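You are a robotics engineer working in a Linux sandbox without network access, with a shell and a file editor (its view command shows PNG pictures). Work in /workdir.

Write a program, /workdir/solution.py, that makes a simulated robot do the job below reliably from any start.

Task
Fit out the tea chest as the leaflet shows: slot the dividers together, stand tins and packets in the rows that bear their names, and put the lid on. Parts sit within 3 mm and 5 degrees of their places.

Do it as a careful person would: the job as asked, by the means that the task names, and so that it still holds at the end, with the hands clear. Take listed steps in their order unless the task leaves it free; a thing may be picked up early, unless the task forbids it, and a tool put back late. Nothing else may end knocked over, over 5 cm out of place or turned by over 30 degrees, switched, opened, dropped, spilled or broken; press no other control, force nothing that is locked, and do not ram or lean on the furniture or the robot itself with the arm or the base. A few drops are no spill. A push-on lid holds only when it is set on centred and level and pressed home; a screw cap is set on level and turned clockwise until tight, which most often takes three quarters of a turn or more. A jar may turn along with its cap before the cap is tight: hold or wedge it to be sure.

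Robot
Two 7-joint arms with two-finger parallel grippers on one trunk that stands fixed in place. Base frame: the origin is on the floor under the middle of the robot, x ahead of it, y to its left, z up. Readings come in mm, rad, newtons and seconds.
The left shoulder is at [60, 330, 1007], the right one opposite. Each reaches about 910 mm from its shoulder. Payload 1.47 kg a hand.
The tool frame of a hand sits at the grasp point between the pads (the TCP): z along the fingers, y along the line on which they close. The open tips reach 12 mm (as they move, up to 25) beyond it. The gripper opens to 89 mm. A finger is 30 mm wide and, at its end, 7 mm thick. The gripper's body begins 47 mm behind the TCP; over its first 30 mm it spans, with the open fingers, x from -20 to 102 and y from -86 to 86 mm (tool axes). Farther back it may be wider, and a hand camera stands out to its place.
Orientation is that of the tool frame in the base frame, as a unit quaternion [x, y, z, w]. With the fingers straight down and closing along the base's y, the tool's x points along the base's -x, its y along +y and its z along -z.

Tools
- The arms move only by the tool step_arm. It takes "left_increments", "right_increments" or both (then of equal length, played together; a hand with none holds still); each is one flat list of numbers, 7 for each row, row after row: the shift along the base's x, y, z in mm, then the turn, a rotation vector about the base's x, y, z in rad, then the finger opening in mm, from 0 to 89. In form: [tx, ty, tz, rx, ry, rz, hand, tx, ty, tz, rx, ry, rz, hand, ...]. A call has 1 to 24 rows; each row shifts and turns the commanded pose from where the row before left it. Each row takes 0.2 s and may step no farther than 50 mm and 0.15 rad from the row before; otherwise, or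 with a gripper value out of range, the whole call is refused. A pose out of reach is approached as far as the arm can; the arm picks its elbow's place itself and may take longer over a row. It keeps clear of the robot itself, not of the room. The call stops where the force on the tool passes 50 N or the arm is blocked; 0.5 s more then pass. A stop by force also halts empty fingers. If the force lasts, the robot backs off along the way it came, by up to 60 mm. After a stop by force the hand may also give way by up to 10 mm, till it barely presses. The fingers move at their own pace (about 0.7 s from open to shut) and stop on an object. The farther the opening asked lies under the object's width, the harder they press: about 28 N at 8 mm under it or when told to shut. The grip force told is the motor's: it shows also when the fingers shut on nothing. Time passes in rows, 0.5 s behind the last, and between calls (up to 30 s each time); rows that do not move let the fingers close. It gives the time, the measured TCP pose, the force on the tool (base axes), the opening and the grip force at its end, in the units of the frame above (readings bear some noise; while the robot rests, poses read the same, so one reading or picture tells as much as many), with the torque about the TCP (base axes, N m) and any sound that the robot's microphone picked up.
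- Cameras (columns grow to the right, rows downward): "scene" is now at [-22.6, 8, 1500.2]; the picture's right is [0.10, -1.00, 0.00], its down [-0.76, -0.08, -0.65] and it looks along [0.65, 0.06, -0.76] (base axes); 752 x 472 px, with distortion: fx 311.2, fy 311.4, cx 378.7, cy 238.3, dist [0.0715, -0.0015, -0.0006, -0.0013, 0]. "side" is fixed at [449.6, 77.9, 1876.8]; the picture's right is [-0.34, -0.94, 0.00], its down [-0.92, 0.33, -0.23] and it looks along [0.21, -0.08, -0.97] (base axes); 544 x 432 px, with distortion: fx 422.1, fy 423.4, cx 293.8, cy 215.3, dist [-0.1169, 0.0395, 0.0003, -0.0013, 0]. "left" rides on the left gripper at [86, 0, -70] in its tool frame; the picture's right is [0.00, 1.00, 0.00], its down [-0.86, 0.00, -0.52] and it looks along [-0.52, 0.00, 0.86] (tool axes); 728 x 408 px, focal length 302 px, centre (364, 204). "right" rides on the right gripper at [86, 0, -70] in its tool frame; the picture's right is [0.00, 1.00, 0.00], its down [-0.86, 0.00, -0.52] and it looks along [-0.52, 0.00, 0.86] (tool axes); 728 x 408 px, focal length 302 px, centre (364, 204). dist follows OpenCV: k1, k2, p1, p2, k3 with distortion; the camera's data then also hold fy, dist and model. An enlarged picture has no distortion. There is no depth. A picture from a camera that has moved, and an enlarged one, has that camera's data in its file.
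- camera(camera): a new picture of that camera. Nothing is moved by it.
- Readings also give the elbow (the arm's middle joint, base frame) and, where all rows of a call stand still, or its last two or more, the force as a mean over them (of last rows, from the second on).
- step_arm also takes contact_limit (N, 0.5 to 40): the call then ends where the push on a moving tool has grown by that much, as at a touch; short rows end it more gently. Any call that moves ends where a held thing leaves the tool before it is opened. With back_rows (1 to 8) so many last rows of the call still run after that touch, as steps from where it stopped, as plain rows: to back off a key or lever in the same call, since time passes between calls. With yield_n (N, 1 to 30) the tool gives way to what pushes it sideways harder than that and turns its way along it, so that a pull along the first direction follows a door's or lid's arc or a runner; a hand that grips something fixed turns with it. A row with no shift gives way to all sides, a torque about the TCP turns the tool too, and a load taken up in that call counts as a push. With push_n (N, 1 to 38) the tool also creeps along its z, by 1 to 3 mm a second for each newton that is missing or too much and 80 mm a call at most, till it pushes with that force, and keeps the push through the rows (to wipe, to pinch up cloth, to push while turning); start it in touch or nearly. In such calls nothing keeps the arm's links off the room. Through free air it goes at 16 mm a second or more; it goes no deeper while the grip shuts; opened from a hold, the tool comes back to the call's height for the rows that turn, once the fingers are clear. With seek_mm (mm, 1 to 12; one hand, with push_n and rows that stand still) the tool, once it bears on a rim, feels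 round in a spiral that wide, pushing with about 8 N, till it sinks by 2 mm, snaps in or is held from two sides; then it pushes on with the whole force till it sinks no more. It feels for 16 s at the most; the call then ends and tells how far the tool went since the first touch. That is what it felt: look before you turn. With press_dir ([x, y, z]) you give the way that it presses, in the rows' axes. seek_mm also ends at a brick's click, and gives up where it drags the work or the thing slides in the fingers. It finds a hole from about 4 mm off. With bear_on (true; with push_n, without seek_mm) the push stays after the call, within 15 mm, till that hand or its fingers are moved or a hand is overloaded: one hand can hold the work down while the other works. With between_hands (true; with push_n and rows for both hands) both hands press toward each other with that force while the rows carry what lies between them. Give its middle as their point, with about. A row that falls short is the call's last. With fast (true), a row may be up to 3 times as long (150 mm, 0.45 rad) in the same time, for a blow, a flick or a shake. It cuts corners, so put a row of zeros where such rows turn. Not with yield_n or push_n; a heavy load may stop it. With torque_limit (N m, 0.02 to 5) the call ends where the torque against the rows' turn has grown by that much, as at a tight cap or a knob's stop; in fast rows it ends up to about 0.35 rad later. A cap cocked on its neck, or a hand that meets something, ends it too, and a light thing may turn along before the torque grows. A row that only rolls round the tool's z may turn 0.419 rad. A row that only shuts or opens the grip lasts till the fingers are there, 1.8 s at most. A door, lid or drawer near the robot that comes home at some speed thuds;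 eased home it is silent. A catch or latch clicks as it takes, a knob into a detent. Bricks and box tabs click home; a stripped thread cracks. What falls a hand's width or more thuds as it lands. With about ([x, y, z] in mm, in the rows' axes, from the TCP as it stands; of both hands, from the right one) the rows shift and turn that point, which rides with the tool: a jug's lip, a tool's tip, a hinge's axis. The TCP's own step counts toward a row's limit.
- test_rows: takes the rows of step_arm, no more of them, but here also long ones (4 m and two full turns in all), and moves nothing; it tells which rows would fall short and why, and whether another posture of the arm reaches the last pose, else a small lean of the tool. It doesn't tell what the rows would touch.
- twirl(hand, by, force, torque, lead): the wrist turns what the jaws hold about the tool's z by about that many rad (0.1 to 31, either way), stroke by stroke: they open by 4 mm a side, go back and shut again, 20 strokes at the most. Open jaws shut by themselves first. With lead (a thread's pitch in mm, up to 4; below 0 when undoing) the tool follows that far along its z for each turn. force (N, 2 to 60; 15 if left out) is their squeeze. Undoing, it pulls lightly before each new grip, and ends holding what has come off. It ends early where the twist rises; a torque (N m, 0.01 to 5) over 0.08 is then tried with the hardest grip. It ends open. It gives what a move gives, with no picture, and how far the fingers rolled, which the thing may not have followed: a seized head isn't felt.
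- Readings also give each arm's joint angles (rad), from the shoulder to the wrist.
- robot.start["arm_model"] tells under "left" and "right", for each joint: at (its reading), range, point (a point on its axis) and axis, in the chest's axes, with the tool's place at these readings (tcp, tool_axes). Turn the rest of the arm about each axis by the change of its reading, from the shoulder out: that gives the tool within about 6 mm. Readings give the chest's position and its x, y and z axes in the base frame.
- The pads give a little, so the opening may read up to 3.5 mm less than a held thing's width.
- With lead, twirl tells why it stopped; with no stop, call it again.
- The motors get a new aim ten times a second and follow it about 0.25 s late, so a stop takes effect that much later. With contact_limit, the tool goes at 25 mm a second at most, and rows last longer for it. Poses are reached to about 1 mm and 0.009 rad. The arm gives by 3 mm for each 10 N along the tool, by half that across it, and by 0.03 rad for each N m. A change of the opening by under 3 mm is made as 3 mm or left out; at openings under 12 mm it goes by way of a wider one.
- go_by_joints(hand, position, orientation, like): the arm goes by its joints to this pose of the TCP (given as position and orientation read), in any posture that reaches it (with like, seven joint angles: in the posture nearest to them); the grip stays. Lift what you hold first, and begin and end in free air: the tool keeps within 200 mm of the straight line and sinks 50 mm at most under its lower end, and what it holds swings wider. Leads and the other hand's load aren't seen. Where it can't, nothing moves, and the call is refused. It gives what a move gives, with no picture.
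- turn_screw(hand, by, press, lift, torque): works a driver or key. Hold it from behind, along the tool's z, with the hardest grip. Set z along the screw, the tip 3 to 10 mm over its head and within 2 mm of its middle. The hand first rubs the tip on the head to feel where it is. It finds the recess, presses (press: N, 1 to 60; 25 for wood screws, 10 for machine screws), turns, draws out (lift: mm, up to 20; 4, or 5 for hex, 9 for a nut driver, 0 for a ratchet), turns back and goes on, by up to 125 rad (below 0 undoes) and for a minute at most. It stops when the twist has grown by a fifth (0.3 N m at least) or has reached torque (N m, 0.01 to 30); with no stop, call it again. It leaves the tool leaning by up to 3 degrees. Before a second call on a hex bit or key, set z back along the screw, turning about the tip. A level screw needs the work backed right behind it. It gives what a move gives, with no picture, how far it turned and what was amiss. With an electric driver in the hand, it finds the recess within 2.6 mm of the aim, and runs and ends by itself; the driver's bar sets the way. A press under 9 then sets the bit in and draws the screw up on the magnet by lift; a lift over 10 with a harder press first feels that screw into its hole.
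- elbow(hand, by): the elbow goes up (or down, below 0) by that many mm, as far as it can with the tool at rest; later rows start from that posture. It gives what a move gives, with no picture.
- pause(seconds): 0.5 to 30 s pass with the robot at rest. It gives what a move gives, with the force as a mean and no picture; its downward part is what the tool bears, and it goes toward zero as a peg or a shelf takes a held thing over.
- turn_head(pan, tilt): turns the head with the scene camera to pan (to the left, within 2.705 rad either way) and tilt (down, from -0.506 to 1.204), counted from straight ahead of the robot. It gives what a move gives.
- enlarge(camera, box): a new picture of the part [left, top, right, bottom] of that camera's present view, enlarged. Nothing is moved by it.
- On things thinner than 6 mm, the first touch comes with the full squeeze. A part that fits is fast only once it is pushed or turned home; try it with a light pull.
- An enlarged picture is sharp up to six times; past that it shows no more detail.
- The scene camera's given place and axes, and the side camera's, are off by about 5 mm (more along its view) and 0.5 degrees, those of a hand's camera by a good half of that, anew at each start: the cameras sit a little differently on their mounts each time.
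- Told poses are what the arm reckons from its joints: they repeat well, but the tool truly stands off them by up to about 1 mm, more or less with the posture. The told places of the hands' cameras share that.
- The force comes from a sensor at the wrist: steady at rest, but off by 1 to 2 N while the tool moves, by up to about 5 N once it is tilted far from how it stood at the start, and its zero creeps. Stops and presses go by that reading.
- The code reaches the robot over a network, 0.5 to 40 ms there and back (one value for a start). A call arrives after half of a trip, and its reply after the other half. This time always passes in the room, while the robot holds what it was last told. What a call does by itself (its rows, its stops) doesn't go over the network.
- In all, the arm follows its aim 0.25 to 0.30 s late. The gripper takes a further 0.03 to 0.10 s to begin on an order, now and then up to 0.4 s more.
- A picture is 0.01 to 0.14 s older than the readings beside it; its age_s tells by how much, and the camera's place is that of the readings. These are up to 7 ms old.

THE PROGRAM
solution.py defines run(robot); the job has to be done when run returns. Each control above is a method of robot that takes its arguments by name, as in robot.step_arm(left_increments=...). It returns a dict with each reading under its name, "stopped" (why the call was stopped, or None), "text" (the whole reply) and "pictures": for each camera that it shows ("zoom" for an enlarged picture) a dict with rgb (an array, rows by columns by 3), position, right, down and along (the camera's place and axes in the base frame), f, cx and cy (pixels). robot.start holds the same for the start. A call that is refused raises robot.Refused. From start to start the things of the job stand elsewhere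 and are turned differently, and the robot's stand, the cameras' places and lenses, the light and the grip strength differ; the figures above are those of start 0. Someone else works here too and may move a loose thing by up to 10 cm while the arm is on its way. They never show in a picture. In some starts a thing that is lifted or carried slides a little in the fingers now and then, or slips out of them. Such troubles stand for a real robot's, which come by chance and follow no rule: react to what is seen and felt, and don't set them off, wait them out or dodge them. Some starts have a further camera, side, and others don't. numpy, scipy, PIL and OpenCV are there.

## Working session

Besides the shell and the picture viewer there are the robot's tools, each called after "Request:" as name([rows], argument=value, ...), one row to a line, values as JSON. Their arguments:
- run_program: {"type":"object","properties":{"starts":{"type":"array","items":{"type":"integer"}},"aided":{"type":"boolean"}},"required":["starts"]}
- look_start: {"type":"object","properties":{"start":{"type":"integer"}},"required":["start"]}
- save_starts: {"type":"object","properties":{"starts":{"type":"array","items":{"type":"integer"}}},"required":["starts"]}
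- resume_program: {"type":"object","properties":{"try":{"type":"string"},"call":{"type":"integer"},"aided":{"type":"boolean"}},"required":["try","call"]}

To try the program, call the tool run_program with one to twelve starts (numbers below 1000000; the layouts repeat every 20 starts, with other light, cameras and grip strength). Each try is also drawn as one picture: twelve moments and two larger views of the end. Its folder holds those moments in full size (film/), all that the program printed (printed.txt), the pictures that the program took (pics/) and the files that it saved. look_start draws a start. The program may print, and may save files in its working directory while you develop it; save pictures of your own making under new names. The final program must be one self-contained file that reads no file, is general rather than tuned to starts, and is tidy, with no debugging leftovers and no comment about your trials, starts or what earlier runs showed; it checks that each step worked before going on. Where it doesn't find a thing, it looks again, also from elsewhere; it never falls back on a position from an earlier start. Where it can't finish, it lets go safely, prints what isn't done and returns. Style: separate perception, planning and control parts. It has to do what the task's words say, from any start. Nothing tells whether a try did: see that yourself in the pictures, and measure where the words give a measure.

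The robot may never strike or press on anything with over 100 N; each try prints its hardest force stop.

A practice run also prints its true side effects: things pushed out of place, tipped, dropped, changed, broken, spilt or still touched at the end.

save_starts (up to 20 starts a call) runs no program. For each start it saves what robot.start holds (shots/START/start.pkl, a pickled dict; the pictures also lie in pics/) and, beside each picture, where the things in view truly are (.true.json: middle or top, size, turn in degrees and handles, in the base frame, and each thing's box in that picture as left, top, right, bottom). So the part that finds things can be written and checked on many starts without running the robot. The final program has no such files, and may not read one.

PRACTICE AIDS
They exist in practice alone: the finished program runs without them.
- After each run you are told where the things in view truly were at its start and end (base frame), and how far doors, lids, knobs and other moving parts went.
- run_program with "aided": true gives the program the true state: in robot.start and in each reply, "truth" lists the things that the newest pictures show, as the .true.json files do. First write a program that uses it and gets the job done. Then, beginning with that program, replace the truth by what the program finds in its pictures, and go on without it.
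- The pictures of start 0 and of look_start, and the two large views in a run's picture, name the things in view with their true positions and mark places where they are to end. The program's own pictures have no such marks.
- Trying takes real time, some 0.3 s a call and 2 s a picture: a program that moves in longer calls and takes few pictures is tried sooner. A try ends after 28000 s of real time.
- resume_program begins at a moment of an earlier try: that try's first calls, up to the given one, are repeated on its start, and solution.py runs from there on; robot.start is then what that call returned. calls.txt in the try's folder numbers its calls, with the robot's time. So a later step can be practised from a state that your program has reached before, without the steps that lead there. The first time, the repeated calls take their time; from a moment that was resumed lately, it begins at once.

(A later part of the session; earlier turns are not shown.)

```bash
cd /workdir; ls runs; cut -c1-260 runs/*_start1/printed.txt | head -150
```

```text
002_start0
003_start0
004_start0
005_start1
005_start2
005_start3
005_start4
 r 4.1 [ 430.  -400.1  999.8] F [-0.1, -0.2, -0.1] op 88.7 q567 [-0.559, 1.363, -1.255] [] | 16 []
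 r 7.1 [ 481.2 -450.6  960.8] F [-0.2, -0.8, 0.9] op 88.7 q567 [-0.349, 0.906, -0.023] [] | 16 []
 l 10.0 [450.1 399.4 980.3] F [0.0, -0.2, 0.1] op 88.7 q567 [-0.503, 1.25, -1.319] [] | 16 []
LONG far l 13.7 [762.2  71.  872.1] F [-0.2, 0.1, 0.1] op 23.6 q567 [-0.698, 0.775, -0.972] [] | 16 []
near l 15.4 [792.5  55.2 808. ] F [-0.4, 0.2, 0.3] op 23.6 q567 [-0.82, 0.805, -0.991] [] | 16 []
at l 17.9 [806.6  47.2 773.2] F [-0.2, -0.1, 0.3] op 23.6 q567 [-1.6, 1.101, -0.965] ['left hand out of reach, approached as far as the arm can: row 5 (row 5: joint 1 at its end (1 is at the should'] | 16 []
shut l 19.2 [807.9  47.2 774.4] F [3.0, -1.2, 0.7] op 6.8 q567 [-1.602, 1.1, -0.956] [] | 16 ['long divider#12 [817.  40. 743.] -90.0 12 inhand [-2.  2. 33.]']
up l 22.0 [801.9  47.1 802.5] F [-0.1, -0.2, -0.3] op 5.9 q567 [-1.59, 1.141, -0.923] [] | 16 ['milk tin#0 [ 768. -160.  752.] -90.0 0 inhand [190.  49.  89.]', 'milk tin#1 [ 683. -312.  752.] -90.0 0 inhand [344. 130. 101.]', 'milk tin#2 [ 598. -160.  752.] -
up l 23.1 [762.   47.7 832.2] F [-0.2, 0.1, -0.6] op 5.9 q567 [-1.602, 1.171, -0.754] [] | 16 ['long divider#12 [773.  41. 800.] -88.0 18 inhand [-2.  0. 35.]']
carry l 24.3 [703.6  47.2 815.1] F [2.4, -0.3, 0.4] op 6.5 q567 [-1.375, 1.424, -0.757] [] | 16 ['long divider#12 [704.  41. 781.] -87.0 7 inhand [-3. -0. 35.]']
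settle l 25.3 [703.1  46.4 814.5] F [3.1, 0.7, 1.0] op 6.8 q567 [-1.372, 1.433, -0.773] [] | 16 ['long divider#12 [704.  40. 780.] -87.0 7 inhand [-3. -1. 35.]']
down l 27.0 [703.   46.6 796.3] F [3.0, -0.7, 0.4] op 6.8 q567 [-1.386, 1.401, -0.768] ['stopped in row 6 (left hand): the force on the tool changed by as much as was asked; the commanded pose now li'] | 16 ['long divider#12 [704.  40. 762.] -87.0 7 inhand [-2
wig l 27.8 [702.   46.9 796.8] F [3.1, -1.3, 0.6] op 6.8 q567 [-1.381, 1.407, -0.777] [] | 16 ['long divider#12 [703.  41. 763.] -87.0 7 inhand [-3. -1. 34.]']
down l 28.8 [702.4  46.7 796.5] F [1.6, -0.6, 0.5] op 6.8 q567 [-1.381, 1.403, -0.775] ['stopped in row 2 (left hand): the force on the tool changed by as much as was asked; the commanded pose now li'] | 16 ['long divider#12 [703.  41. 762.] -87.0 7 inhand [-3
wig l 29.6 [702.9  46.7 796.4] F [2.1, 3.4, 1.2] op 6.8 q567 [-1.381, 1.403, -0.777] [] | 16 ['long divider#12 [704.  40. 762.] -88.0 7 inhand [-2. -1. 35.]']
down l 30.6 [702.7  46.2 796.4] F [2.2, 1.0, 0.3] op 6.8 q567 [-1.379, 1.403, -0.78] ['stopped in row 2 (left hand): the force on the tool changed by as much as was asked; the commanded pose now li'] | 16 ['long divider#12 [704.  40. 762.] -88.0 6 inhand [-3. 
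wig l 31.4 [702.1  46.1 796.5] F [2.7, 0.0, 0.0] op 6.8 q567 [-1.381, 1.4, -0.775] [] | 16 ['long divider#12 [703.  40. 762.] -88.0 7 inhand [-3. -1. 35.]']
down l 32.4 [702.5  46.1 796.5] F [2.6, -0.1, 0.0] op 6.8 q567 [-1.377, 1.401, -0.78] ['stopped in row 2 (left hand): the force on the tool changed by as much as was asked; the commanded pose now li'] | 16 []
open l 33.4 [700.9  45.6 796.2] F [0.1, -0.2, 0.0] op 23.9 q567 [-1.377, 1.401, -0.785] [] | 16 ['long divider#12 [703.  40. 762.] -88.0 6 inhand [-3. -2. 34.]']
 l 34.4 [701.5  46.5 856.1] F [0.1, 0.1, 0.1] op 23.9 q567 [-1.319, 1.484, -0.787] [] | 16 []
LONG far l 35.9 [777.6  69.7 862.7] F [-0.1, 0.2, -0.1] op 23.9 q567 [-1.758, 0.997, -0.667] [] | 16 []
near l 37.6 [820.1  54.7 805.1] F [-0.4, -0.1, 0.1] op 23.9 q567 [-1.759, 0.911, -0.798] [] | 16 []
at l 40.0 [843.1  49.8 769.2] F [-1.1, -0.2, 0.2] op 23.9 q567 [-1.805, 0.883, -0.946] [] | 16 ['long divider#13 [857.  40. 742.] -90.0 0 inhand [ 2.  3. 32.]']
shut l 41.1 [842.6  48.7 770.2] F [-2.4, 1.3, 1.9] op 9.3 q567 [-1.805, 0.888, -0.929] [] | 16 ['long divider#13 [856.  40. 742.] -90.0 11 inhand [ 0.  3. 32.]']
up l 43.9 [838.   44.9 798.1] F [-0.4, 0.1, 0.0] op 6.5 q567 [-1.801, 0.929, -0.897] [] | 16 ['cocoa tin#3 [ 768. -235.  754.] -90.0 0 inhand [271.  82.  72.]', 'sugar packet#9 [ 769. -387.  753.] -90.0 0 inhand [417.  81. 113.]', 'long divider#13 [856.  38. 7
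up l 45.7 [798.7  44.7 829.1] F [-0.5, -0.1, -0.1] op 6.5 q567 [-1.862, 1.007, -0.721] [] | 16 ['long divider#13 [818.  38. 797.] -87.0 29 inhand [-3.  1. 38.]']
carry l 47.0 [634.8  45.7 815.7] F [0.1, 0.2, -0.2] op 5.9 q567 [-1.445, 1.443, -0.578] [] | 16 ['long divider#12 [690.  40. 739.] -75.0 90 inhand [-14. -55.  75.]', 'long divider#13 [635.  36. 777.] -91.0 2 inhand [-1. -0. 40.]']
settle l 48.2 [636.9  45.8 815.1] F [-0.2, 0.0, -0.3] op 5.9 q567 [-1.445, 1.435, -0.576] [] | 16 ['long divider#13 [637.  35. 776.] -90.0 2 inhand [ 0. -0. 41.]']
down l 49.7 [636.5  45.9 800.3] F [-0.3, 0.1, 0.6] op 5.9 q567 [-1.457, 1.41, -0.578] ['stopped in row 5 (left hand): the force on the tool changed by as much as was asked; the commanded pose now li'] | 16 ['long divider#13 [636.  34. 763.] -90.0 6 inhand [ 2.
wig l 50.5 [636.4  48.2 800.3] F [-0.2, -0.6, -0.1] op 5.9 q567 [-1.457, 1.412, -0.579] [] | 16 ['long divider#13 [636.  36. 763.] -90.0 6 inhand [ 2.  0. 39.]']
down l 51.5 [636.4  48.1 800.2] F [-0.1, -0.4, 0.2] op 5.9 q567 [-1.456, 1.41, -0.579] ['stopped in row 2 (left hand): the force on the tool changed by as much as was asked; the commanded pose now li'] | 16 []
wig l 53.0 [636.6  44.4 800.4] F [-0.1, -0.7, 1.8] op 5.9 q567 [-1.456, 1.408, -0.578] [] | 16 ['long divider#13 [636.  33. 763.] -90.0 6 inhand [ 1.  1. 39.]']
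down l 54.0 [636.7  44.8 800.3] F [-0.1, 0.1, 0.9] op 5.9 q567 [-1.452, 1.407, -0.578] ['stopped in row 2 (left hand): the force on the tool changed by as much as was asked; the commanded pose now li'] | 16 []
wig l 54.8 [636.8  47.  800.3] F [-0.3, -0.1, -0.3] op 5.9 q567 [-1.452, 1.407, -0.579] [] | 16 ['long divider#13 [636.  36. 763.] -90.0 6 inhand [ 1.  1. 39.]']
down l 55.8 [637.   46.3 800. ] F [-0.4, -0.1, 0.4] op 5.9 q567 [-1.449, 1.405, -0.581] ['stopped in row 2 (left hand): the force on the tool changed by as much as was asked; the commanded pose now li'] | 16 ['long divider#13 [636.  35. 763.] -90.0 6 inhand [ 
open l 56.8 [636.   46.5 800.1] F [-0.3, -0.5, -0.1] op 23.9 q567 [-1.449, 1.405, -0.578] [] | 16 []
 l 57.8 [636.5  46.5 860.3] F [0.0, 0.0, -0.2] op 23.9 q567 [-1.368, 1.475, -0.576] [] | 16 []
SHORT far l 59.8 [629.  349.5 879.1] F [-0.1, 0.0, 0.0] op 20.1 q567 [-1.34, 1.67, -0.955] [] | 16 []
near l 60.9 [629.4 349.4 809. ] F [-0.2, -0.2, 0.2] op 20.1 q567 [-1.421, 1.562, -0.96] [] | 16 []
at l 62.2 [629.2 350.  768.8] F [-0.2, 0.0, 0.2] op 20.1 q567 [-1.484, 1.517, -0.965] [] | 16 []
shut l 63.4 [628.3 349.8 768.2] F [-2.8, -0.1, 0.3] op 5.9 q567 [-1.482, 1.518, -0.963] [] | 16 []
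up l 64.4 [629.1 350.6 844.2] F [-0.1, 0.1, -0.2] op 5.9 q567 [-1.384, 1.621, -0.955] [] | 16 []
carry l 68.2 [664.  -25.7 843.8] F [-0.2, -0.1, -0.2] op 5.9 q567 [-1.567, 1.529, 1.063] [] | 16 []
 l 69.1 [666.9 -24.6 806.8] F [-0.1, 3.2, 13.9] op 5.9 q567 [-1.597, 1.468, 1.077] [] | 16 ['long divider#13 [637.  35. 763.] -90.0 7 inhand [-37. -60.  37.]']
settle l 70.1 [666.6 -25.3 803.2] F [1.9, 3.3, 20.2] op 5.9 q567 [-1.602, 1.463, 1.084] [] | 16 ['long divider#13 [637.  34. 763.] -90.0 7 inhand [-36. -60.  34.]']
down l 71.5 [666.3 -26.3 783. ] F [0.2, 3.0, 20.2] op 5.9 q567 [-1.616, 1.433, 1.093] [] | 16 []
wig l 72.2 [666.9 -26.7 781.9] F [-2.3, 4.3, 20.0] op 5.9 q567 [-1.614, 1.435, 1.086] [] | 16 ['long divider#13 [637.  34. 763.] -90.0 8 inhand [-32. -61.  13.]']
down l 73.3 [665.6 -27.  782.8] F [0.1, 0.2, 1.3] op 5.9 q567 [-1.606, 1.438, 1.086] ['stopped in row 2 (left hand): the force on the tool changed by as much as was asked; the commanded pose now li'] | 16 ['long divider#13 [636.  34. 763.] -90.0 6 inhand [-32.
wig l 74.9 [660.3 -28.4 781.9] F [-0.3, 0.0, 0.1] op 5.9 q567 [-1.6, 1.449, 1.086] [] | 16 ['long divider#13 [633.  34. 763.] -91.0 6 inhand [-30. -62.  15.]']
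down l 76.0 [660.  -28.2 781.3] F [-0.4, 0.0, -0.2] op 5.9 q567 [-1.599, 1.447, 1.086] ['stopped in row 2 (left hand): the force on the tool changed by as much as was asked; the commanded pose now li'] | 16 ['long divider#13 [632.  36. 763.] -91.0 6 inhand [-3
wig l 76.8 [661.  -28.6 781.4] F [-3.4, 0.7, 0.7] op 5.9 q567 [-1.599, 1.449, 1.084] [] | 16 ['long divider#13 [633.  36. 763.] -91.0 7 inhand [-31. -64.  14.]']
down l 77.7 [660.6 -28.4 775.2] F [-3.6, 0.2, 1.3] op 5.9 q567 [-1.604, 1.436, 1.086] [] | 16 ['long divider#13 [633.  36. 763.] -91.0 6 inhand [-30. -64.   8.]']
open l 78.7 [661.8 -28.2 775. ] F [-0.2, -0.1, 0.4] op 20.1 q567 [-1.604, 1.436, 1.082] [] | 16 ['long divider#13 [632.  36. 763.] -91.0 7 inhand [-32. -64.   7.]']
 l 79.7 [662.8 -25.4 835. ] F [-0.3, -0.3, 0.1] op 20.1 q567 [-1.553, 1.52, 1.066] ['left hand out of reach, approached as far as the arm can: row 2 (row 2: joint 1 at its end (1 is at the should'] | 16 []
SHORT far l 82.9 [595.2 339.1 878.1] F [-0.4, -0.1, 0.1] op 20.1 q567 [-1.33, 1.651, -0.857] ['the left forearm leant on something, up to 27 N', 'stops so far: 1', 'stopped in row 12 (left hand): the arm was blocked (forearm on something outside); the commande
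near l 84.7 [593.1 326.1 854.5] F [-0.2, 0.0, 0.2] op 20.1 q567 [-1.36, 1.606, -0.843] ['the left forearm leant on something, up to 49 N', 'hardest press of base, trunk or arm so far: 40 N', 'stops so far: 2', 'stopped in row 2 (left hand): the arm was blocked
at l 87.5 [592.1 323.1 800.2] F [-0.2, 0.1, 0.2] op 20.1 q567 [-1.438, 1.522, -0.855] ['the left forearm leant on something, up to 44 N', 'hardest press of base, trunk or arm so far: 40 N', 'stops so far: 3', 'stopped in row 8 (left hand): the arm was blocked 
shut l 88.7 [592.1 323.1 800.2] F [-0.3, 0.1, 0.2] op 0.0 q567 [-1.438, 1.522, -0.857] ['hardest press of base, trunk or arm so far: 40 N', 'stops so far: 3'] | 16 []
up l 89.8 [592.  336.3 827.1] F [0.0, -0.1, -0.1] op 0.0 q567 [-1.384, 1.557, -0.888] ['the left forearm leant on something, up to 24 N', 'hardest press of base, trunk or arm so far: 40 N', 'stops so far: 4', 'stopped in row 2 (left hand): the arm was blocked;
carry l 92.7 [665.5  41.1 843.1] F [-0.4, 0.3, 0.2] op 0.0 q567 [-1.518, 1.492, 1.054] ['the left forearm leant on something, up to 6 N', 'hardest press of base, trunk or arm so far: 40 N', 'stops so far: 4'] | 16 []
 l 93.9 [664.6  40.3 796.1] F [-0.1, 0.3, 0.1] op 0.0 q567 [-1.564, 1.419, 1.073] ['hardest press of base, trunk or arm so far: 40 N', 'stops so far: 4'] | 16 []
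settle l 94.8 [664.3  39.  796.7] F [-0.3, -0.3, 0.1] op 0.0 q567 [-1.564, 1.421, 1.082] ['hardest press of base, trunk or arm so far: 40 N', 'stops so far: 4'] | 16 []
down l 96.2 [664.7  39.1 777. ] F [-0.4, 0.1, 0.5] op 0.0 q567 [-1.606, 1.408, 1.087] ['hardest press of base, trunk or arm so far: 40 N', 'stops so far: 4'] | 16 []
wig l 97.0 [666.8  39.2 776.9] F [-0.4, 0.1, 0.0] op 0.0 q567 [-1.604, 1.41, 1.082] ['hardest press of base, trunk or arm so far: 40 N', 'stops so far: 4'] | 16 []
down l 97.8 [666.8  39.1 774.7] F [-0.5, -0.1, 0.2] op 0.0 q567 [-1.607, 1.407, 1.082] ['hardest press of base, trunk or arm so far: 40 N', 'stops so far: 4'] | 16 []
wig l 98.5 [663.1  40.2 775.3] F [-0.1, 0.1, 0.1] op 0.0 q567 [-1.607, 1.407, 1.093] ['hardest press of base, trunk or arm so far: 40 N', 'stops so far: 4'] | 16 []
down l 99.3 [662.8  39.4 775.2] F [-0.1, 0.2, 0.0] op 0.0 q567 [-1.606, 1.407, 1.093] ['hardest press of base, trunk or arm so far: 40 N', 'stops so far: 4'] | 16 []
wig l 100.1 [664.6  39.3 775.1] F [-0.1, 0.0, -0.3] op 0.0 q567 [-1.606, 1.407, 1.087] ['hardest press of base, trunk or arm so far: 40 N', 'stops so far: 4'] | 16 []
down l 100.8 [664.6  39.4 775.2] F [-0.1, 0.1, -0.3] op 0.0 q567 [-1.606, 1.407, 1.087] ['hardest press of base, trunk or arm so far: 40 N', 'stops so far: 4'] | 16 []
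open l 101.8 [664.7  39.4 775.2] F [-0.2, 0.1, -0.2] op 20.1 q567 [-1.606, 1.407, 1.087] ['hardest press of base, trunk or arm so far: 40 N', 'stops so far: 4'] | 16 []
 l 103.0 [664.8  39.6 855.4] F [-0.2, 0.1, 0.2] op 20.1 q567 [-1.51, 1.503, 1.059] ['hardest press of base, trunk or arm so far: 40 N', 'stops so far: 4'] | 16 []
SHORT far l 106.0 [566.7 319.1 875.7] F [-0.1, -0.1, -0.1] op 20.1 q567 [-1.323, 1.609, -0.686] ['the left forearm leant on something, up to 24 N', 'hardest press of base, trunk or arm so far: 40 N', 'stops so far: 5', 'stopped in row 12 (left hand): the arm w
near l 107.7 [564.1 307.9 865.7] F [-0.1, 0.0, 0.1] op 20.1 q567 [-1.335, 1.585, -0.677] ['the left forearm leant on something, up to 45 N', 'hardest press of base, trunk or arm so far: 42 N', 'stops so far: 6', 'stopped in row 2 (left hand): the arm was block
at l 111.8 [562.  314.7 835. ] F [0.1, 0.0, 0.1] op 20.1 q567 [-1.384, 1.539, -0.705] ['the left upper arm leant on something, up to 60 N', 'hardest press of base, trunk or arm so far: 60 N', 'stops so far: 7', 'stopped in row 6 (left hand): the arm was blocke
shut l 113.0 [562.4 315.2 834.9] F [0.1, 0.1, 0.1] op 0.0 q567 [-1.384, 1.538, -0.705] ['the left upper arm leant on something, up to 60 N', 'hardest press of base, trunk or arm so far: 60 N', 'stops so far: 8', 'stopped in row 2 (left hand): the arm was block
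up l 113.8 [562.7 315.7 834.8] F [-0.2, 0.1, 0.3] op 0.0 q567 [-1.384, 1.538, -0.705] ['the left upper arm leant on something, up to 61 N', 'hardest press of base, trunk or arm so far: 60 N', 'stops so far: 9', 'stopped in row 1 (left hand): the arm was blocke
carry l 114.5 [563.3 315.7 834.9] F [-0.1, 0.0, 0.3] op 0.0 q567 [-1.386, 1.536, -0.703] ['the left upper arm leant on something, up to 59 N', 'hardest press of base, trunk or arm so far: 60 N', 'stops so far: 10', 'stopped in row 2 (left hand): the arm was bl
 l 117.1 [665.4 109.4 795.1] F [-0.2, 0.0, 0.0] op 0.0 q567 [-1.468, 1.447, -0.569] ['the left upper arm leant on something, up to 57 N', 'hardest press of base, trunk or arm so far: 60 N', 'stops so far: 10'] | 16 []
settle l 118.9 [663.9 104.3 797.1] F [0.0, 0.2, 0.2] op 0.0 q567 [-1.466, 1.449, -0.56] ['hardest press of base, trunk or arm so far: 60 N', 'stops so far: 10'] | 16 []
down l 120.3 [664.4 104.1 776.5] F [-0.1, 0.1, 0.2] op 0.0 q567 [-1.485, 1.417, -0.564] ['hardest press of base, trunk or arm so far: 60 N', 'stops so far: 10'] | 16 []
wig l 121.0 [666.9 104.5 776.2] F [-0.1, -0.2, 0.2] op 0.0 q567 [-1.484, 1.417, -0.569] ['hardest press of base, trunk or arm so far: 60 N', 'stops so far: 10'] | 16 []
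down l 121.8 [666.9 104.5 774.2] F [0.0, -0.1, 0.3] op 0.0 q567 [-1.487, 1.414, -0.569] ['hardest press of base, trunk or arm so far: 60 N', 'stops so far: 10'] | 16 []
wig l 122.6 [662.9 104.1 774.1] F [0.1, 0.1, 0.2] op 0.0 q567 [-1.487, 1.412, -0.559] ['hardest press of base, trunk or arm so far: 60 N', 'stops so far: 10'] | 16 []
down l 123.4 [663.2 104.2 774.2] F [0.1, 0.1, 0.2] op 0.0 q567 [-1.487, 1.412, -0.56] ['hardest press of base, trunk or arm so far: 60 N', 'stops so far: 10'] | 16 []
wig l 124.1 [664.4 104.3 774.2] F [0.1, 0.0, 0.4] op 0.0 q567 [-1.485, 1.412, -0.564] ['hardest press of base, trunk or arm so far: 60 N', 'stops so far: 10'] | 16 []
down l 124.9 [664.4 104.3 774.2] F [0.1, 0.1, 0.4] op 0.0 q567 [-1.487, 1.412, -0.562] ['hardest press of base, trunk or arm so far: 60 N', 'stops so far: 10'] | 16 []
open l 125.9 [664.4 104.3 774.2] F [0.0, 0.1, 0.3] op 20.1 q567 [-1.487, 1.412, -0.562] ['hardest press of base, trunk or arm so far: 60 N', 'stops so far: 10'] | 16 []
 l 127.0 [664.3 104.2 854.3] F [-0.1, 0.0, 0.2] op 20.1 q567 [-1.405, 1.522, -0.56] ['hardest press of base, trunk or arm so far: 60 N', 'stops so far: 10'] | 16 []
 l 130.6 [535.  302.7 917.9] F [-0.3, 0.1, 0.3] op 20.1 q567 [-1.325, 1.552, 0.417] ['the left upper arm leant on something, up to 62 N', 'hardest press of base, trunk or arm so far: 62 N', 'stops so far: 11', 'stopped in row 10 (left hand): the arm was blocke
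ITEM milk tin 33 far r 133.1 [ 731.  -160.5  898.9] F [-2.5, -3.8, 1.0] op 63.9 q567 [0.492, 0.356, -0.017] ['the left upper arm leant on something, up to 29 N', 'hardest press of base, trunk or arm so far: 62 N', 'stops so far: 11'] | 16 []
near r 134.2 [ 755.2 -160.3  828.3] F [-3.1, -3.7, 0.9] op 63.9 q567 [0.559, 0.262, -0.065] ['hardest press of base, trunk or arm so far: 62 N', 'stops so far: 11'] | 16 ['milk tin#0 [ 809. -192.  752.] -90.0 0 inhand [ 4. 32. 93.]']
near r 135.2 [ 797.  -190.7  829. ] F [-2.5, -3.0, 1.4] op 63.9 q567 [0.552, 0.337, -0.106] ['hardest press of base, trunk or arm so far: 62 N', 'stops so far: 11'] | 16 []
at r 136.7 [ 796.7 -191.9  788.6] F [-2.8, -3.4, 0.8] op 63.9 q567 [0.571, 0.265, -0.122] ['hardest press of base, trunk or arm so far: 62 N', 'stops so far: 11'] | 16 ['cocoa tin#3 [ 762. -237.  754.] -89.0 0 inhand [-48.  45.  10.]']
shut r 138.1 [ 796.7 -192.   788.8] F [-2.8, -3.1, 1.3] op 46.8 q567 [0.571, 0.265, -0.122] ['hardest press of base, trunk or arm so far: 62 N', 'stops so far: 11'] | 16 []
up r 139.2 [ 796.3 -191.9  856. ] F [-2.8, -3.4, 0.1] op 46.8 q567 [0.555, 0.387, -0.106] ['hardest press of base, trunk or arm so far: 62 N', 'stops so far: 11'] | 16 ['milk tin#0 [ 808. -192.  819.] -90.0 0 inhand [-10.   0.  37.]']
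carry r 142.1 [723.7 138.5 857.3] F [-2.6, -3.6, 0.2] op 46.8 q567 [0.377, 0.831, 0.641] ['hardest press of base, trunk or arm so far: 62 N', 'stops so far: 11'] | 16 ['milk tin#0 [736. 139. 820.] -90.0 0 inhand [-10.  -0.  38.]']
down r 144.3 [722.5 139.  802. ] F [-2.8, -3.2, 0.1] op 46.8 q567 [0.375, 0.749, 0.668] ['hardest press of base, trunk or arm so far: 62 N', 'stops so far: 11'] | 16 ['milk tin#0 [735. 139. 765.] -90.0 0 inhand [-9.  0. 38.]']
down r 145.7 [723.1 139.2 796.9] F [-2.5, -3.3, 1.2] op 46.8 q567 [0.374, 0.744, 0.674] ['hardest press of base, trunk or arm so far: 62 N', 'stops so far: 11', 'stopped in row 2 (right hand): the force on the tool changed by as much as was asked; the commande
open r 146.7 [723.1 139.1 796.8] F [-2.6, -3.2, 1.0] op 53.3 q567 [0.374, 0.744, 0.674] ['hardest press of base, trunk or arm so far: 62 N', 'stops so far: 11'] | 16 []
 r 147.7 [723.1 138.9 846.5] F [-2.7, -3.6, 0.7] op 53.3 q567 [0.356, 0.808, 0.653] ['hardest press of base, trunk or arm so far: 62 N', 'stops so far: 11'] | 16 []
ITEM milk tin 18 far r 151.2 [ 651.3 -310.7  897.1] F [-1.4, -1.6, 0.6] op 63.9 q567 [0.421, 0.586, -0.251] ['hardest press of base, trunk or arm so far: 62 N', 'stops so far: 11'] | 16 []
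near r 152.3 [ 675.  -310.8  826.7] F [-1.4, -1.9, 0.6] op 63.9 q567 [0.579, 0.487, -0.358] ['hardest press of base, trunk or arm so far: 62 N', 'stops so far: 11'] | 16 []
at r 154.5 [ 676.1 -312.1  787.7] F [-1.1, -2.2, 1.1] op 63.9 q567 [0.677, 0.419, -0.433] ['hardest press of base, trunk or arm so far: 62 N', 'stops so far: 11'] | 16 []
shut r 155.9 [ 676.  -312.   787.7] F [-1.5, -2.1, 0.9] op 46.8 q567 [0.677, 0.419, -0.433] ['hardest press of base, trunk or arm so far: 62 N', 'stops so far: 11'] | 16 []
up r 156.9 [ 674.7 -312.4  855. ] F [-1.3, -2.0, -0.4] op 46.8 q567 [0.539, 0.545, -0.332] ['hardest press of base, trunk or arm so far: 62 N', 'stops so far: 11'] | 16 ['milk tin#1 [ 682. -312.  820.] -90.0 0 inhand [-4. -0. 36.]']
carry r 159.6 [661.4 138.9 855. ] F [-1.2, -2.0, -0.3] op 46.8 q567 [0.379, 1.04, 0.595] ['hardest press of base, trunk or arm so far: 62 N', 'stops so far: 11'] | 16 ['milk tin#1 [669. 139. 819.] -90.0 0 inhand [-4. -0. 37.]']
down r 161.0 [661.2 139.7 801.5] F [-1.7, -2.1, 2.2] op 46.8 q567 [0.387, 0.934, 0.6] ['hardest press of base, trunk or arm so far: 62 N', 'stops so far: 11'] | 16 ['milk tin#1 [668. 140. 766.] -90.0 0 inhand [-5. -0. 36.]']
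down r 162.1 [661.5 139.8 801.6] F [-1.5, -1.4, 1.7] op 46.8 q567 [0.384, 0.935, 0.602] ['hardest press of base, trunk or arm so far: 62 N', 'stops so far: 11', 'stopped in row 2 (right hand): the force on the tool changed by as much as was asked; the commande
open r 163.1 [661.7 138.8 801.6] F [-1.2, -2.2, 0.8] op 53.3 q567 [0.384, 0.932, 0.599] ['hardest press of base, trunk or arm so far: 62 N', 'stops so far: 11'] | 16 ['milk tin#1 [668. 140. 766.] -90.0 0 inhand [-5. -1. 36.]']
 r 164.2 [661.8 139.2 851.3] F [-1.1, -1.9, 0.4] op 53.3 q567 [0.36, 1.033, 0.602] ['hardest press of base, trunk or arm so far: 62 N', 'stops so far: 11'] | 16 []
ITEM milk tin 3 far r 166.5 [ 571.4 -161.1  893.7] F [0.1, -0.6, 0.2] op 63.9 q567 [0.267, 0.92, 0.141] ['hardest press of base, trunk or arm so far: 62 N', 'stops so far: 11'] | 16 []
near r 167.6 [ 596.9 -161.3  823.1] F [-0.3, -0.3, -0.1] op 63.9 q567 [0.421, 0.817, 0.035] ['hardest press of base, trunk or arm so far: 62 N', 'stops so far: 11'] | 16 []
at r 169.0 [ 597.2 -160.8  783.8] F [-0.1, -0.3, -0.2] op 63.9 q567 [0.471, 0.738, 0.003] ['hardest press of base, trunk or arm so far: 62 N', 'stops so far: 11'] | 16 []
shut r 170.9 [ 596.9 -160.9  784.2] F [-0.7, -0.3, 2.6] op 46.8 q567 [0.471, 0.737, 0.002] ['hardest press of base, trunk or arm so far: 62 N', 'stops so far: 11'] | 16 ['milk tin#2 [ 598. -161.  752.] -90.0 0 inhand [-0. -0. 32.]']
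up r 172.1 [ 596.7 -161.1  851.1] F [-0.3, -0.5, -0.8] op 46.8 q567 [0.387, 0.874, 0.054] ['hardest press of base, trunk or arm so far: 62 N', 'stops so far: 11'] | 16 ['milk tin#2 [ 597. -161.  819.] -90.0 0 inhand [-1. -0. 32.]']
carry r 174.8 [602.  138.  852.3] F [-0.5, -0.1, -1.0] op 46.8 q567 [0.419, 1.319, 0.581] ['hardest press of base, trunk or arm so far: 62 N', 'stops so far: 11'] | 16 ['milk tin#2 [602. 138. 820.] -90.0 0 inhand [-2. -0. 32.]']
down r 177.0 [602.  137.9 796.8] F [-0.3, -0.1, -1.3] op 46.8 q567 [0.426, 1.199, 0.569] ['hardest press of base, trunk or arm so far: 62 N', 'stops so far: 11'] | 16 ['milk tin#2 [603. 138. 764.] -90.0 0 inhand [-1. -0. 33.]']
down r 178.3 [602.  138.3 792.2] F [-0.5, -0.2, 0.2] op 46.8 q567 [0.426, 1.189, 0.569] ['hardest press of base, trunk or arm so far: 62 N', 'stops so far: 11', 'stopped in row 2 (right hand): the force on the tool changed by as much as was asked; the commande
open r 179.3 [602.  138.3 792.2] F [-0.4, -0.4, 0.1] op 52.7 q567 [0.426, 1.189, 0.569] ['hardest press of base, trunk or arm so far: 62 N', 'stops so far: 11'] | 16 []
 r 180.2 [601.8 137.6 842.2] F [-0.6, -0.4, -0.3] op 53.3 q567 [0.401, 1.285, 0.581] ['hardest press of base, trunk or arm so far: 62 N', 'stops so far: 11'] | 16 []
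ITEM cocoa tin 21 far r 183.4 [ 727.4 -236.   897.4] F [-1.7, -2.3, 0.5] op 63.9 q567 [0.443, 0.641, -0.119] ['hardest press of base, trunk or arm so far: 62 N', 'stops so far: 11'] | 16 []
near r 185.2 [ 752.3 -236.7  828.3] F [-1.5, -2.0, 0.1] op 63.9 q567 [0.515, 0.555, -0.159] ['hardest press of base, trunk or arm so far: 62 N', 'stops so far: 11'] | 16 []
at r 186.6 [ 752.5 -236.7  788.5] F [-1.6, -1.9, 0.6] op 63.9 q567 [0.543, 0.483, -0.178] ['hardest press of base, trunk or arm so far: 62 N', 'stops so far: 11'] | 16 []
shut r 187.7 [ 752.6 -236.8  788.7] F [-1.6, -1.9, 0.7] op 46.8 q567 [0.543, 0.483, -0.178] ['hardest press of base, trunk or arm so far: 62 N', 'stops so far: 11'] | 16 []
up r 188.7 [ 752.2 -237.2  856.1] F [-1.7, -2.5, -0.3] op 46.8 q567 [0.506, 0.614, -0.148] ['hardest press of base, trunk or arm so far: 62 N', 'stops so far: 11'] | 16 ['cocoa tin#3 [ 761. -237.  821.] -89.0 0 inhand [-4. -0. 36.]']
carry r 190.8 [725.5  72.7 856. ] F [-1.8, -1.9, 0.2] op 46.8 q567 [0.377, 0.962, 0.478] ['hardest press of base, trunk or arm so far: 62 N', 'stops so far: 11'] | 16 ['cocoa tin#3 [734.  73. 821.] -89.0 0 inhand [-5. -0. 36.]']
down r 192.2 [725.1  73.2 800.6] F [-1.5, -2.2, 0.3] op 46.8 q567 [0.384, 0.86, 0.487] ['hardest press of base, trunk or arm so far: 62 N', 'stops so far: 11'] | 16 ['cocoa tin#3 [734.  74. 766.] -89.0 0 inhand [-4. -1. 35.]']
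down r 193.5 [725.7  73.9 796.5] F [-2.3, -2.0, 1.3] op 46.8 q567 [0.382, 0.859, 0.49] ['hardest press of base, trunk or arm so far: 62 N', 'stops so far: 11', 'stopped in row 2 (right hand): the force on the tool changed by as much as was asked; the commanded
open r 195.3 [724.7  73.3 795.7] F [-1.8, -2.5, 0.5] op 52.7 q567 [0.382, 0.85, 0.487] ['hardest press of base, trunk or arm so far: 62 N', 'stops so far: 11'] | 16 []
 r 196.3 [725.3  72.5 845.3] F [-1.5, -2.3, 0.3] op 52.7 q567 [0.36, 0.935, 0.485] ['hardest press of base, trunk or arm so far: 62 N', 'stops so far: 11'] | 16 []
ITEM cocoa tin 6 far r 199.8 [ 655.7 -388.2  894.1] F [-0.5, -0.8, 0.1] op 63.9 q567 [0.393, 0.939, -0.349] ['hardest press of base, trunk or arm so far: 62 N', 'stops so far: 11'] | 16 []
near r 200.9 [ 680.7 -388.1  823.5] F [-1.0, -0.8, -0.3] op 63.9 q567 [0.478, 0.852, -0.386] ['hardest press of base, trunk or arm so far: 62 N', 'stops so far: 11'] | 16 []
at r 203.1 [ 681.  -388.9  784.2] F [-0.6, -0.3, -0.1] op 63.9 q567 [0.539, 0.785, -0.424] ['hardest press of base, trunk or arm so far: 62 N', 'stops so far: 11'] | 16 []
shut r 204.5 [ 681.  -388.7  784.3] F [-0.7, 0.0, 0.2] op 46.8 q567 [0.539, 0.785, -0.424] ['hardest press of base, trunk or arm so far: 62 N', 'stops so far: 11'] | 16 []
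up r 206.2 [ 681.2 -389.6  851.3] F [-0.6, -0.9, -0.5] op 46.8 q567 [0.459, 0.911, -0.374] ['hardest press of base, trunk or arm so far: 62 N', 'stops so far: 11'] | 16 ['cocoa tin#4 [ 684. -389.  821.] -90.0 0 inhand [-0. -1. 30.]']
carry r 209.8 [665.5  72.  853.2] F [-0.6, -0.4, -0.4] op 46.8 q567 [0.379, 1.246, 0.471] ['hardest press of base, trunk or arm so far: 62 N', 'stops so far: 11'] | 16 ['cocoa tin#4 [668.  72. 823.] -90.0 0 inhand [-1.  0. 30.]']
down r 211.3 [665.1  71.8 798.3] F [0.1, -0.4, 1.1] op 46.8 q567 [0.386, 1.124, 0.463] ['hardest press of base, trunk or arm so far: 62 N', 'stops so far: 11'] | 16 ['cocoa tin#4 [668.  72. 768.] -90.0 0 inhand [-0. -0. 30.]']
down r 212.4 [665.4  72.1 798.3] F [-0.4, -0.4, 0.6] op 46.8 q567 [0.384, 1.129, 0.464] ['hardest press of base, trunk or arm so far: 62 N', 'stops so far: 11', 'stopped in row 2 (right hand): the force on the tool changed by as much as was asked; the commande
open r 214.5 [665.9  71.7 797.4] F [-0.7, -0.6, -0.3] op 52.7 q567 [0.384, 1.129, 0.464] ['hardest press of base, trunk or arm so far: 62 N', 'stops so far: 11'] | 16 []
 r 215.6 [665.7  71.7 847. ] F [-0.7, 0.2, 0.0] op 52.7 q567 [0.363, 1.229, 0.476] ['hardest press of base, trunk or arm so far: 62 N', 'stops so far: 11'] | 16 []
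ITEM cocoa tin 0 far r 217.8 [ 573.  -236.   893.3] F [0.0, 0.0, -0.2] op 63.9 q567 [0.225, 0.958, 0.023] ['hardest press of base, trunk or arm so far: 62 N', 'stops so far: 11'] | 16 []
near r 218.7 [ 599.7 -236.6  823.2] F [0.2, 0.4, -0.2] op 63.9 q567 [0.372, 0.85, -0.077] ['hardest press of base, trunk or arm so far: 62 N', 'stops so far: 11'] | 16 []
at r 220.1 [ 598.2 -236.1  782.3] F [-0.3, -0.2, -0.3] op 63.9 q567 [0.424, 0.766, -0.108] ['hardest press of base, trunk or arm so far: 62 N', 'stops so far: 11'] | 16 []
shut r 221.3 [ 598.2 -236.1  783.4] F [-0.6, -0.4, -0.3] op 46.8 q567 [0.422, 0.768, -0.106] ['hardest press of base, trunk or arm so far: 62 N', 'stops so far: 11'] | 16 []
up r 222.4 [ 598.4 -236.1  851.2] F [-0.3, 0.2, -0.8] op 46.8 q567 [0.321, 0.906, -0.042] ['hardest press of base, trunk or arm so far: 62 N', 'stops so far: 11'] | 16 ['cocoa tin#5 [ 598. -236.  822.] -90.0 0 inhand [-0. -0. 29.]']
carry r 224.4 [603.5  71.6 851.5] F [0.1, 0.1, -0.5] op 46.8 q567 [0.38, 1.206, 0.464] ['hardest press of base, trunk or arm so far: 62 N', 'stops so far: 11'] | 16 ['cocoa tin#5 [603.  72. 822.] -90.0 0 inhand [-1. -0. 29.]']
down r 225.8 [603.9  71.9 795.4] F [-0.1, 0.4, -0.8] op 46.8 q567 [0.398, 1.096, 0.452] ['hardest press of base, trunk or arm so far: 62 N', 'stops so far: 11'] | 16 ['cocoa tin#5 [604.  72. 766.] -90.0 0 inhand [ 0. -0. 29.]']
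down r 227.0 [603.8  72.2 791.2] F [0.6, 0.2, 0.0] op 46.8 q567 [0.398, 1.089, 0.452] ['hardest press of base, trunk or arm so far: 62 N', 'stops so far: 11', 'stopped in row 2 (right hand): the force on the tool changed by as much as was asked; the commanded 
open r 228.0 [603.8  72.2 791.2] F [0.0, -0.1, -0.2] op 52.7 q567 [0.398, 1.089, 0.452] ['hardest press of base, trunk or arm so far: 62 N', 'stops so far: 11'] | 16 []
 r 229.0 [603.7  72.1 841.2] F [-0.1, -0.2, -0.5] op 52.7 q567 [0.368, 1.182, 0.468] ['hardest press of base, trunk or arm so far: 62 N', 'stops so far: 11'] | 16 []
```

```bash
cd /workdir && ls . dev runs && cat dev/base.py && cat dev/core.py
```

```text
.:
dev
pics
runs
shots
solution.py
start0
v

dev:
base.py
core.py
e1.py
e2.py
e3.py
m1.py
m2.py
mont.py
reach.py

runs:
002_start0
003_start0
004_start0
005_start1
005_start2
005_start3
005_start4
import numpy as np, cv2, pickle
from scipy.spatial.transform import Rotation as Rot
FLIP = Rot.from_quat([1,0,0,0])
def ori(yaw=0, tilt=0, roll=0):
    """flipped hand; roll about tool z, tilt forward, then yaw about vertical (degrees)"""
    return Rot.from_euler('z',yaw,degrees=True)*Rot.from_euler('y',-tilt,degrees=True)*FLIP*Rot.from_euler('z',roll,degrees=True)
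class Dev:
    def __init__(s, robot):
        s.r=robot; s.st=dict(robot.start); s.log=[]
        s.cmd={h:(np.array(s.st[h+'_position'],float),Rot.from_quat(s.st[h+'_orientation'])) for h in('left','right')}
        s.op={h:s.st[h+'_opening'] for h in('left','right')}
    def pose(s,h): return np.array(s.st[h+'_position'],float),Rot.from_quat(s.st[h+'_orientation'])
    def show(s,h,tag=''):
        r=s.st; p,R=s.pose(h); c,Rc=s.cmd[h]
        extra=[l for l in r['text'].split('\n') if not l.startswith(('left_','right_','chest','head','time_s'))and 'joints allow' not in l]
        print(tag,h,r['time_s'],p,'err',np.round(p-c,1),np.round((R*Rc.inv()).as_rotvec(),3),'F',r[h+'_wrist_force'],'M',r[h+'_moment'],'op',r[h+'_opening'],r[h+'_grasp_force'],'q',r[h+'_joint angles'],r['stopped'],extra)
    def go(s,h,p=None,R=None,op=None,step=45,turn=0.14,hold=0,tag='',**kw):
        p0,R0=s.cmd[h]
        p=p0 if p is None else np.array(p,float); R=R0 if R is None else R
        if op is not None: s.op[h]=op
        d=p-p0; w=(R*R0.inv()).as_rotvec()
        n=int(max(np.ceil(np.linalg.norm(d)/step),np.ceil(np.linalg.norm(w)/turn),1))
        rows=[list(d/n)+list(w/n)+[s.op[h]]]*n+[[0]*6+[s.op[h]]]*hold
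        for i in range(0,len(rows),24):
            r=s.r.step_arm(**{h+'_increments':[float(x) for row in rows[i:i+24] for x in row]},**kw)
            s.st.update(r)
            if r['stopped']: break
        s.cmd[h]=(p,R); s.show(h,tag)
        if r['stopped'] or 'out of reach' in r['text']: s.cmd[h]=s.pose(h)
        return r
    def pause(s,t,h,tag=''):
        s.st.update(s.r.pause(seconds=t)); s.show(h,'pause '+tag)
    def snap(s,cam,name,box=None):
        r=s.r.camera(camera=cam) if box is None else s.r.enlarge(camera=cam,box=[int(b) for b in box])
        pic=r['pictures'][cam if box is None else 'zoom']
        s.log.append(dict(name=name,cam=cam,pic=pic,truth=r.get('truth'),st={k:v for k,v in s.st.items() if k not in('pictures','truth','arm_model')}))
        cv2.imwrite(f'x_{name}.png',pic['rgb'][:,:,::-1])
        return pic
    def zoom_at(s,cam,name,P,w,pic):
        d=np.array(P)-pic['position']; u=pic['cx']+pic['f']*d@pic['right']/(d@pic['along']); v=pic['cy']+pic['f']*d@pic['down']/(d@pic['along'])
        H,W=pic['rgb'].shape[:2]; hh=w*H/W
        u=np.clip(u,w,W-w); v=np.clip(v,hh,H-hh)
        return s.snap(cam,name,[u-w,v-hh,u+w,v+hh])
    def flip(s):
        for h,sg in(('left',-1),('right',1)):
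            p,R=s.cmd[h]
            s.go(h,[430,-sg*300,1000],R*Rot.from_rotvec([0,0,sg*1.57]))
            s.go(h,[500,-sg*300,980],ori(0,20))
    def save(s): pickle.dump(s.log,open('log.pkl','wb'))
def rolled(theta,lean,yaw=0):
    R0=Rot.from_matrix(np.array([[0,-1,0],[-1,0,0],[0,0,-1.]]).T)
    return Rot.from_euler('z',yaw,degrees=True)*Rot.from_euler('y',-theta,degrees=True)*Rot.from_euler('x',-lean,degrees=True)*R0
def settle(d,h,p=None,R=None,n=2):
    p=d.cmd[h][0].copy() if p is None else np.array(p,float); R=d.cmd[h][1] if R is None else R
    for i in range(n):
        q,Q=d.pose(h); e=p-q; w=R*Q.inv()
        d.go(h,d.cmd[h][0]+e,w*d.cmd[h][1],hold=1,tag='settle')
def truth(d,name,cam='scene',box=None,what='long divider'):
    d.snap(cam,name,box)
    print('   TRUE',[(t['centre'],t['yaw'],t['tilt']) for t in d.log[-1]['truth'] if t['name']==what])
import numpy as np, cv2
from scipy.spatial.transform import Rotation as Rot
from scipy.optimize import least_squares

class View:
    def __init__(s, pic, cam='left'):
        rgb=pic['rgb']; s.cam=cam
        s.f=pic['f']; s.c=np.array([pic['cx'],pic['cy']],float)
        s.p0=np.array(pic['position'],float)
        s.R0=Rot.from_matrix(np.array([pic['right'],pic['down'],pic['along']],float).T).as_matrix()
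        s.rgb=rgb; s.img=cv2.GaussianBlur(rgb.astype(np.float32),(0,0),0.7)
        s.H,s.W=rgb.shape[:2]; s.set(np.zeros(6))
    def set(s,m):
        s.p=s.p0+s.R0@m[:3]; s.R=s.R0@Rot.from_rotvec(m[3:]*1e-3).as_matrix()
    def proj(s,P):
        q=(np.asarray(P,float)-s.p)@s.R
        return s.c+s.f*q[...,:2]/np.maximum(q[...,2:],1e-3)
    def ray(s,uv):
        uv=np.asarray(uv,float); q=np.concatenate([(uv-s.c)/s.f,np.ones(uv.shape[:-1]+(1,))],-1); return q@s.R.T
    def at(s,uv,z):
        d=s.ray(uv); return s.p+d*((z-s.p[2])/d[...,2:])
def hidden(eye,P,boxes,eps=0.15):
    if not len(boxes): return np.zeros(len(P),bool)
    B=np.array(boxes,float); lo=B[:,0]+eps; hi=B[:,1]-eps
    d=P-eye; d=np.where(np.abs(d)<1e-9,1e-9,d)
    t0=(lo[None]-eye)/d[:,None]; t1=(hi[None]-eye)/d[:,None]
    a=np.minimum(t0,t1).max(2); b=np.maximum(t0,t1).min(2)
    return ((a<b)&(a<1)&(b>0)).any(1)
def find_edges(v,uv,n,L):
    s=np.arange(-L-1,L+1.01,0.5); t=np.stack([-n[:,1],n[:,0]],1)
    prof=0
    for k in(-1.5,0,1.5):
        xy=(uv+k*t)[:,None]+s[None,:,None]*n[:,None]-0.5
        prof=prof+cv2.remap(v.img,xy[...,0].astype(np.float32),xy[...,1].astype(np.float32),cv2.INTER_LINEAR,borderMode=cv2.BORDER_REPLICATE)/3
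    g=np.linalg.norm(prof[:,2:]-prof[:,:-2],axis=2); s=s[1:-1]
    pk=(g[:,1:-1]>g[:,:-2])&(g[:,1:-1]>=g[:,2:])
    sc=np.where(pk,g[:,1:-1]*np.exp(-0.5*(s[1:-1]/(0.6*L))**2),0)
    i=sc.argmax(1)+1; r=np.arange(len(uv))
    a,b,c=g[r,i-1],g[r,i],g[r,i+1]
    off=s[i]+0.25*(a-c)/np.minimum(a-2*b+c,-1e-6)
    return off,np.where(sc.max(1)>0,b,0)
def rect(hx,hy,z,cx=0,cy=0):
    c=[(cx-hx,cy-hy,z),(cx+hx,cy-hy,z),(cx+hx,cy+hy,z),(cx-hx,cy+hy,z)]
    return [(c[i],c[(i+1)%4]) for i in range(4)]
def box(x0,x1,y0,y1,z0,z1): return [(x0,y0,z0),(x1,y1,z1)]
```

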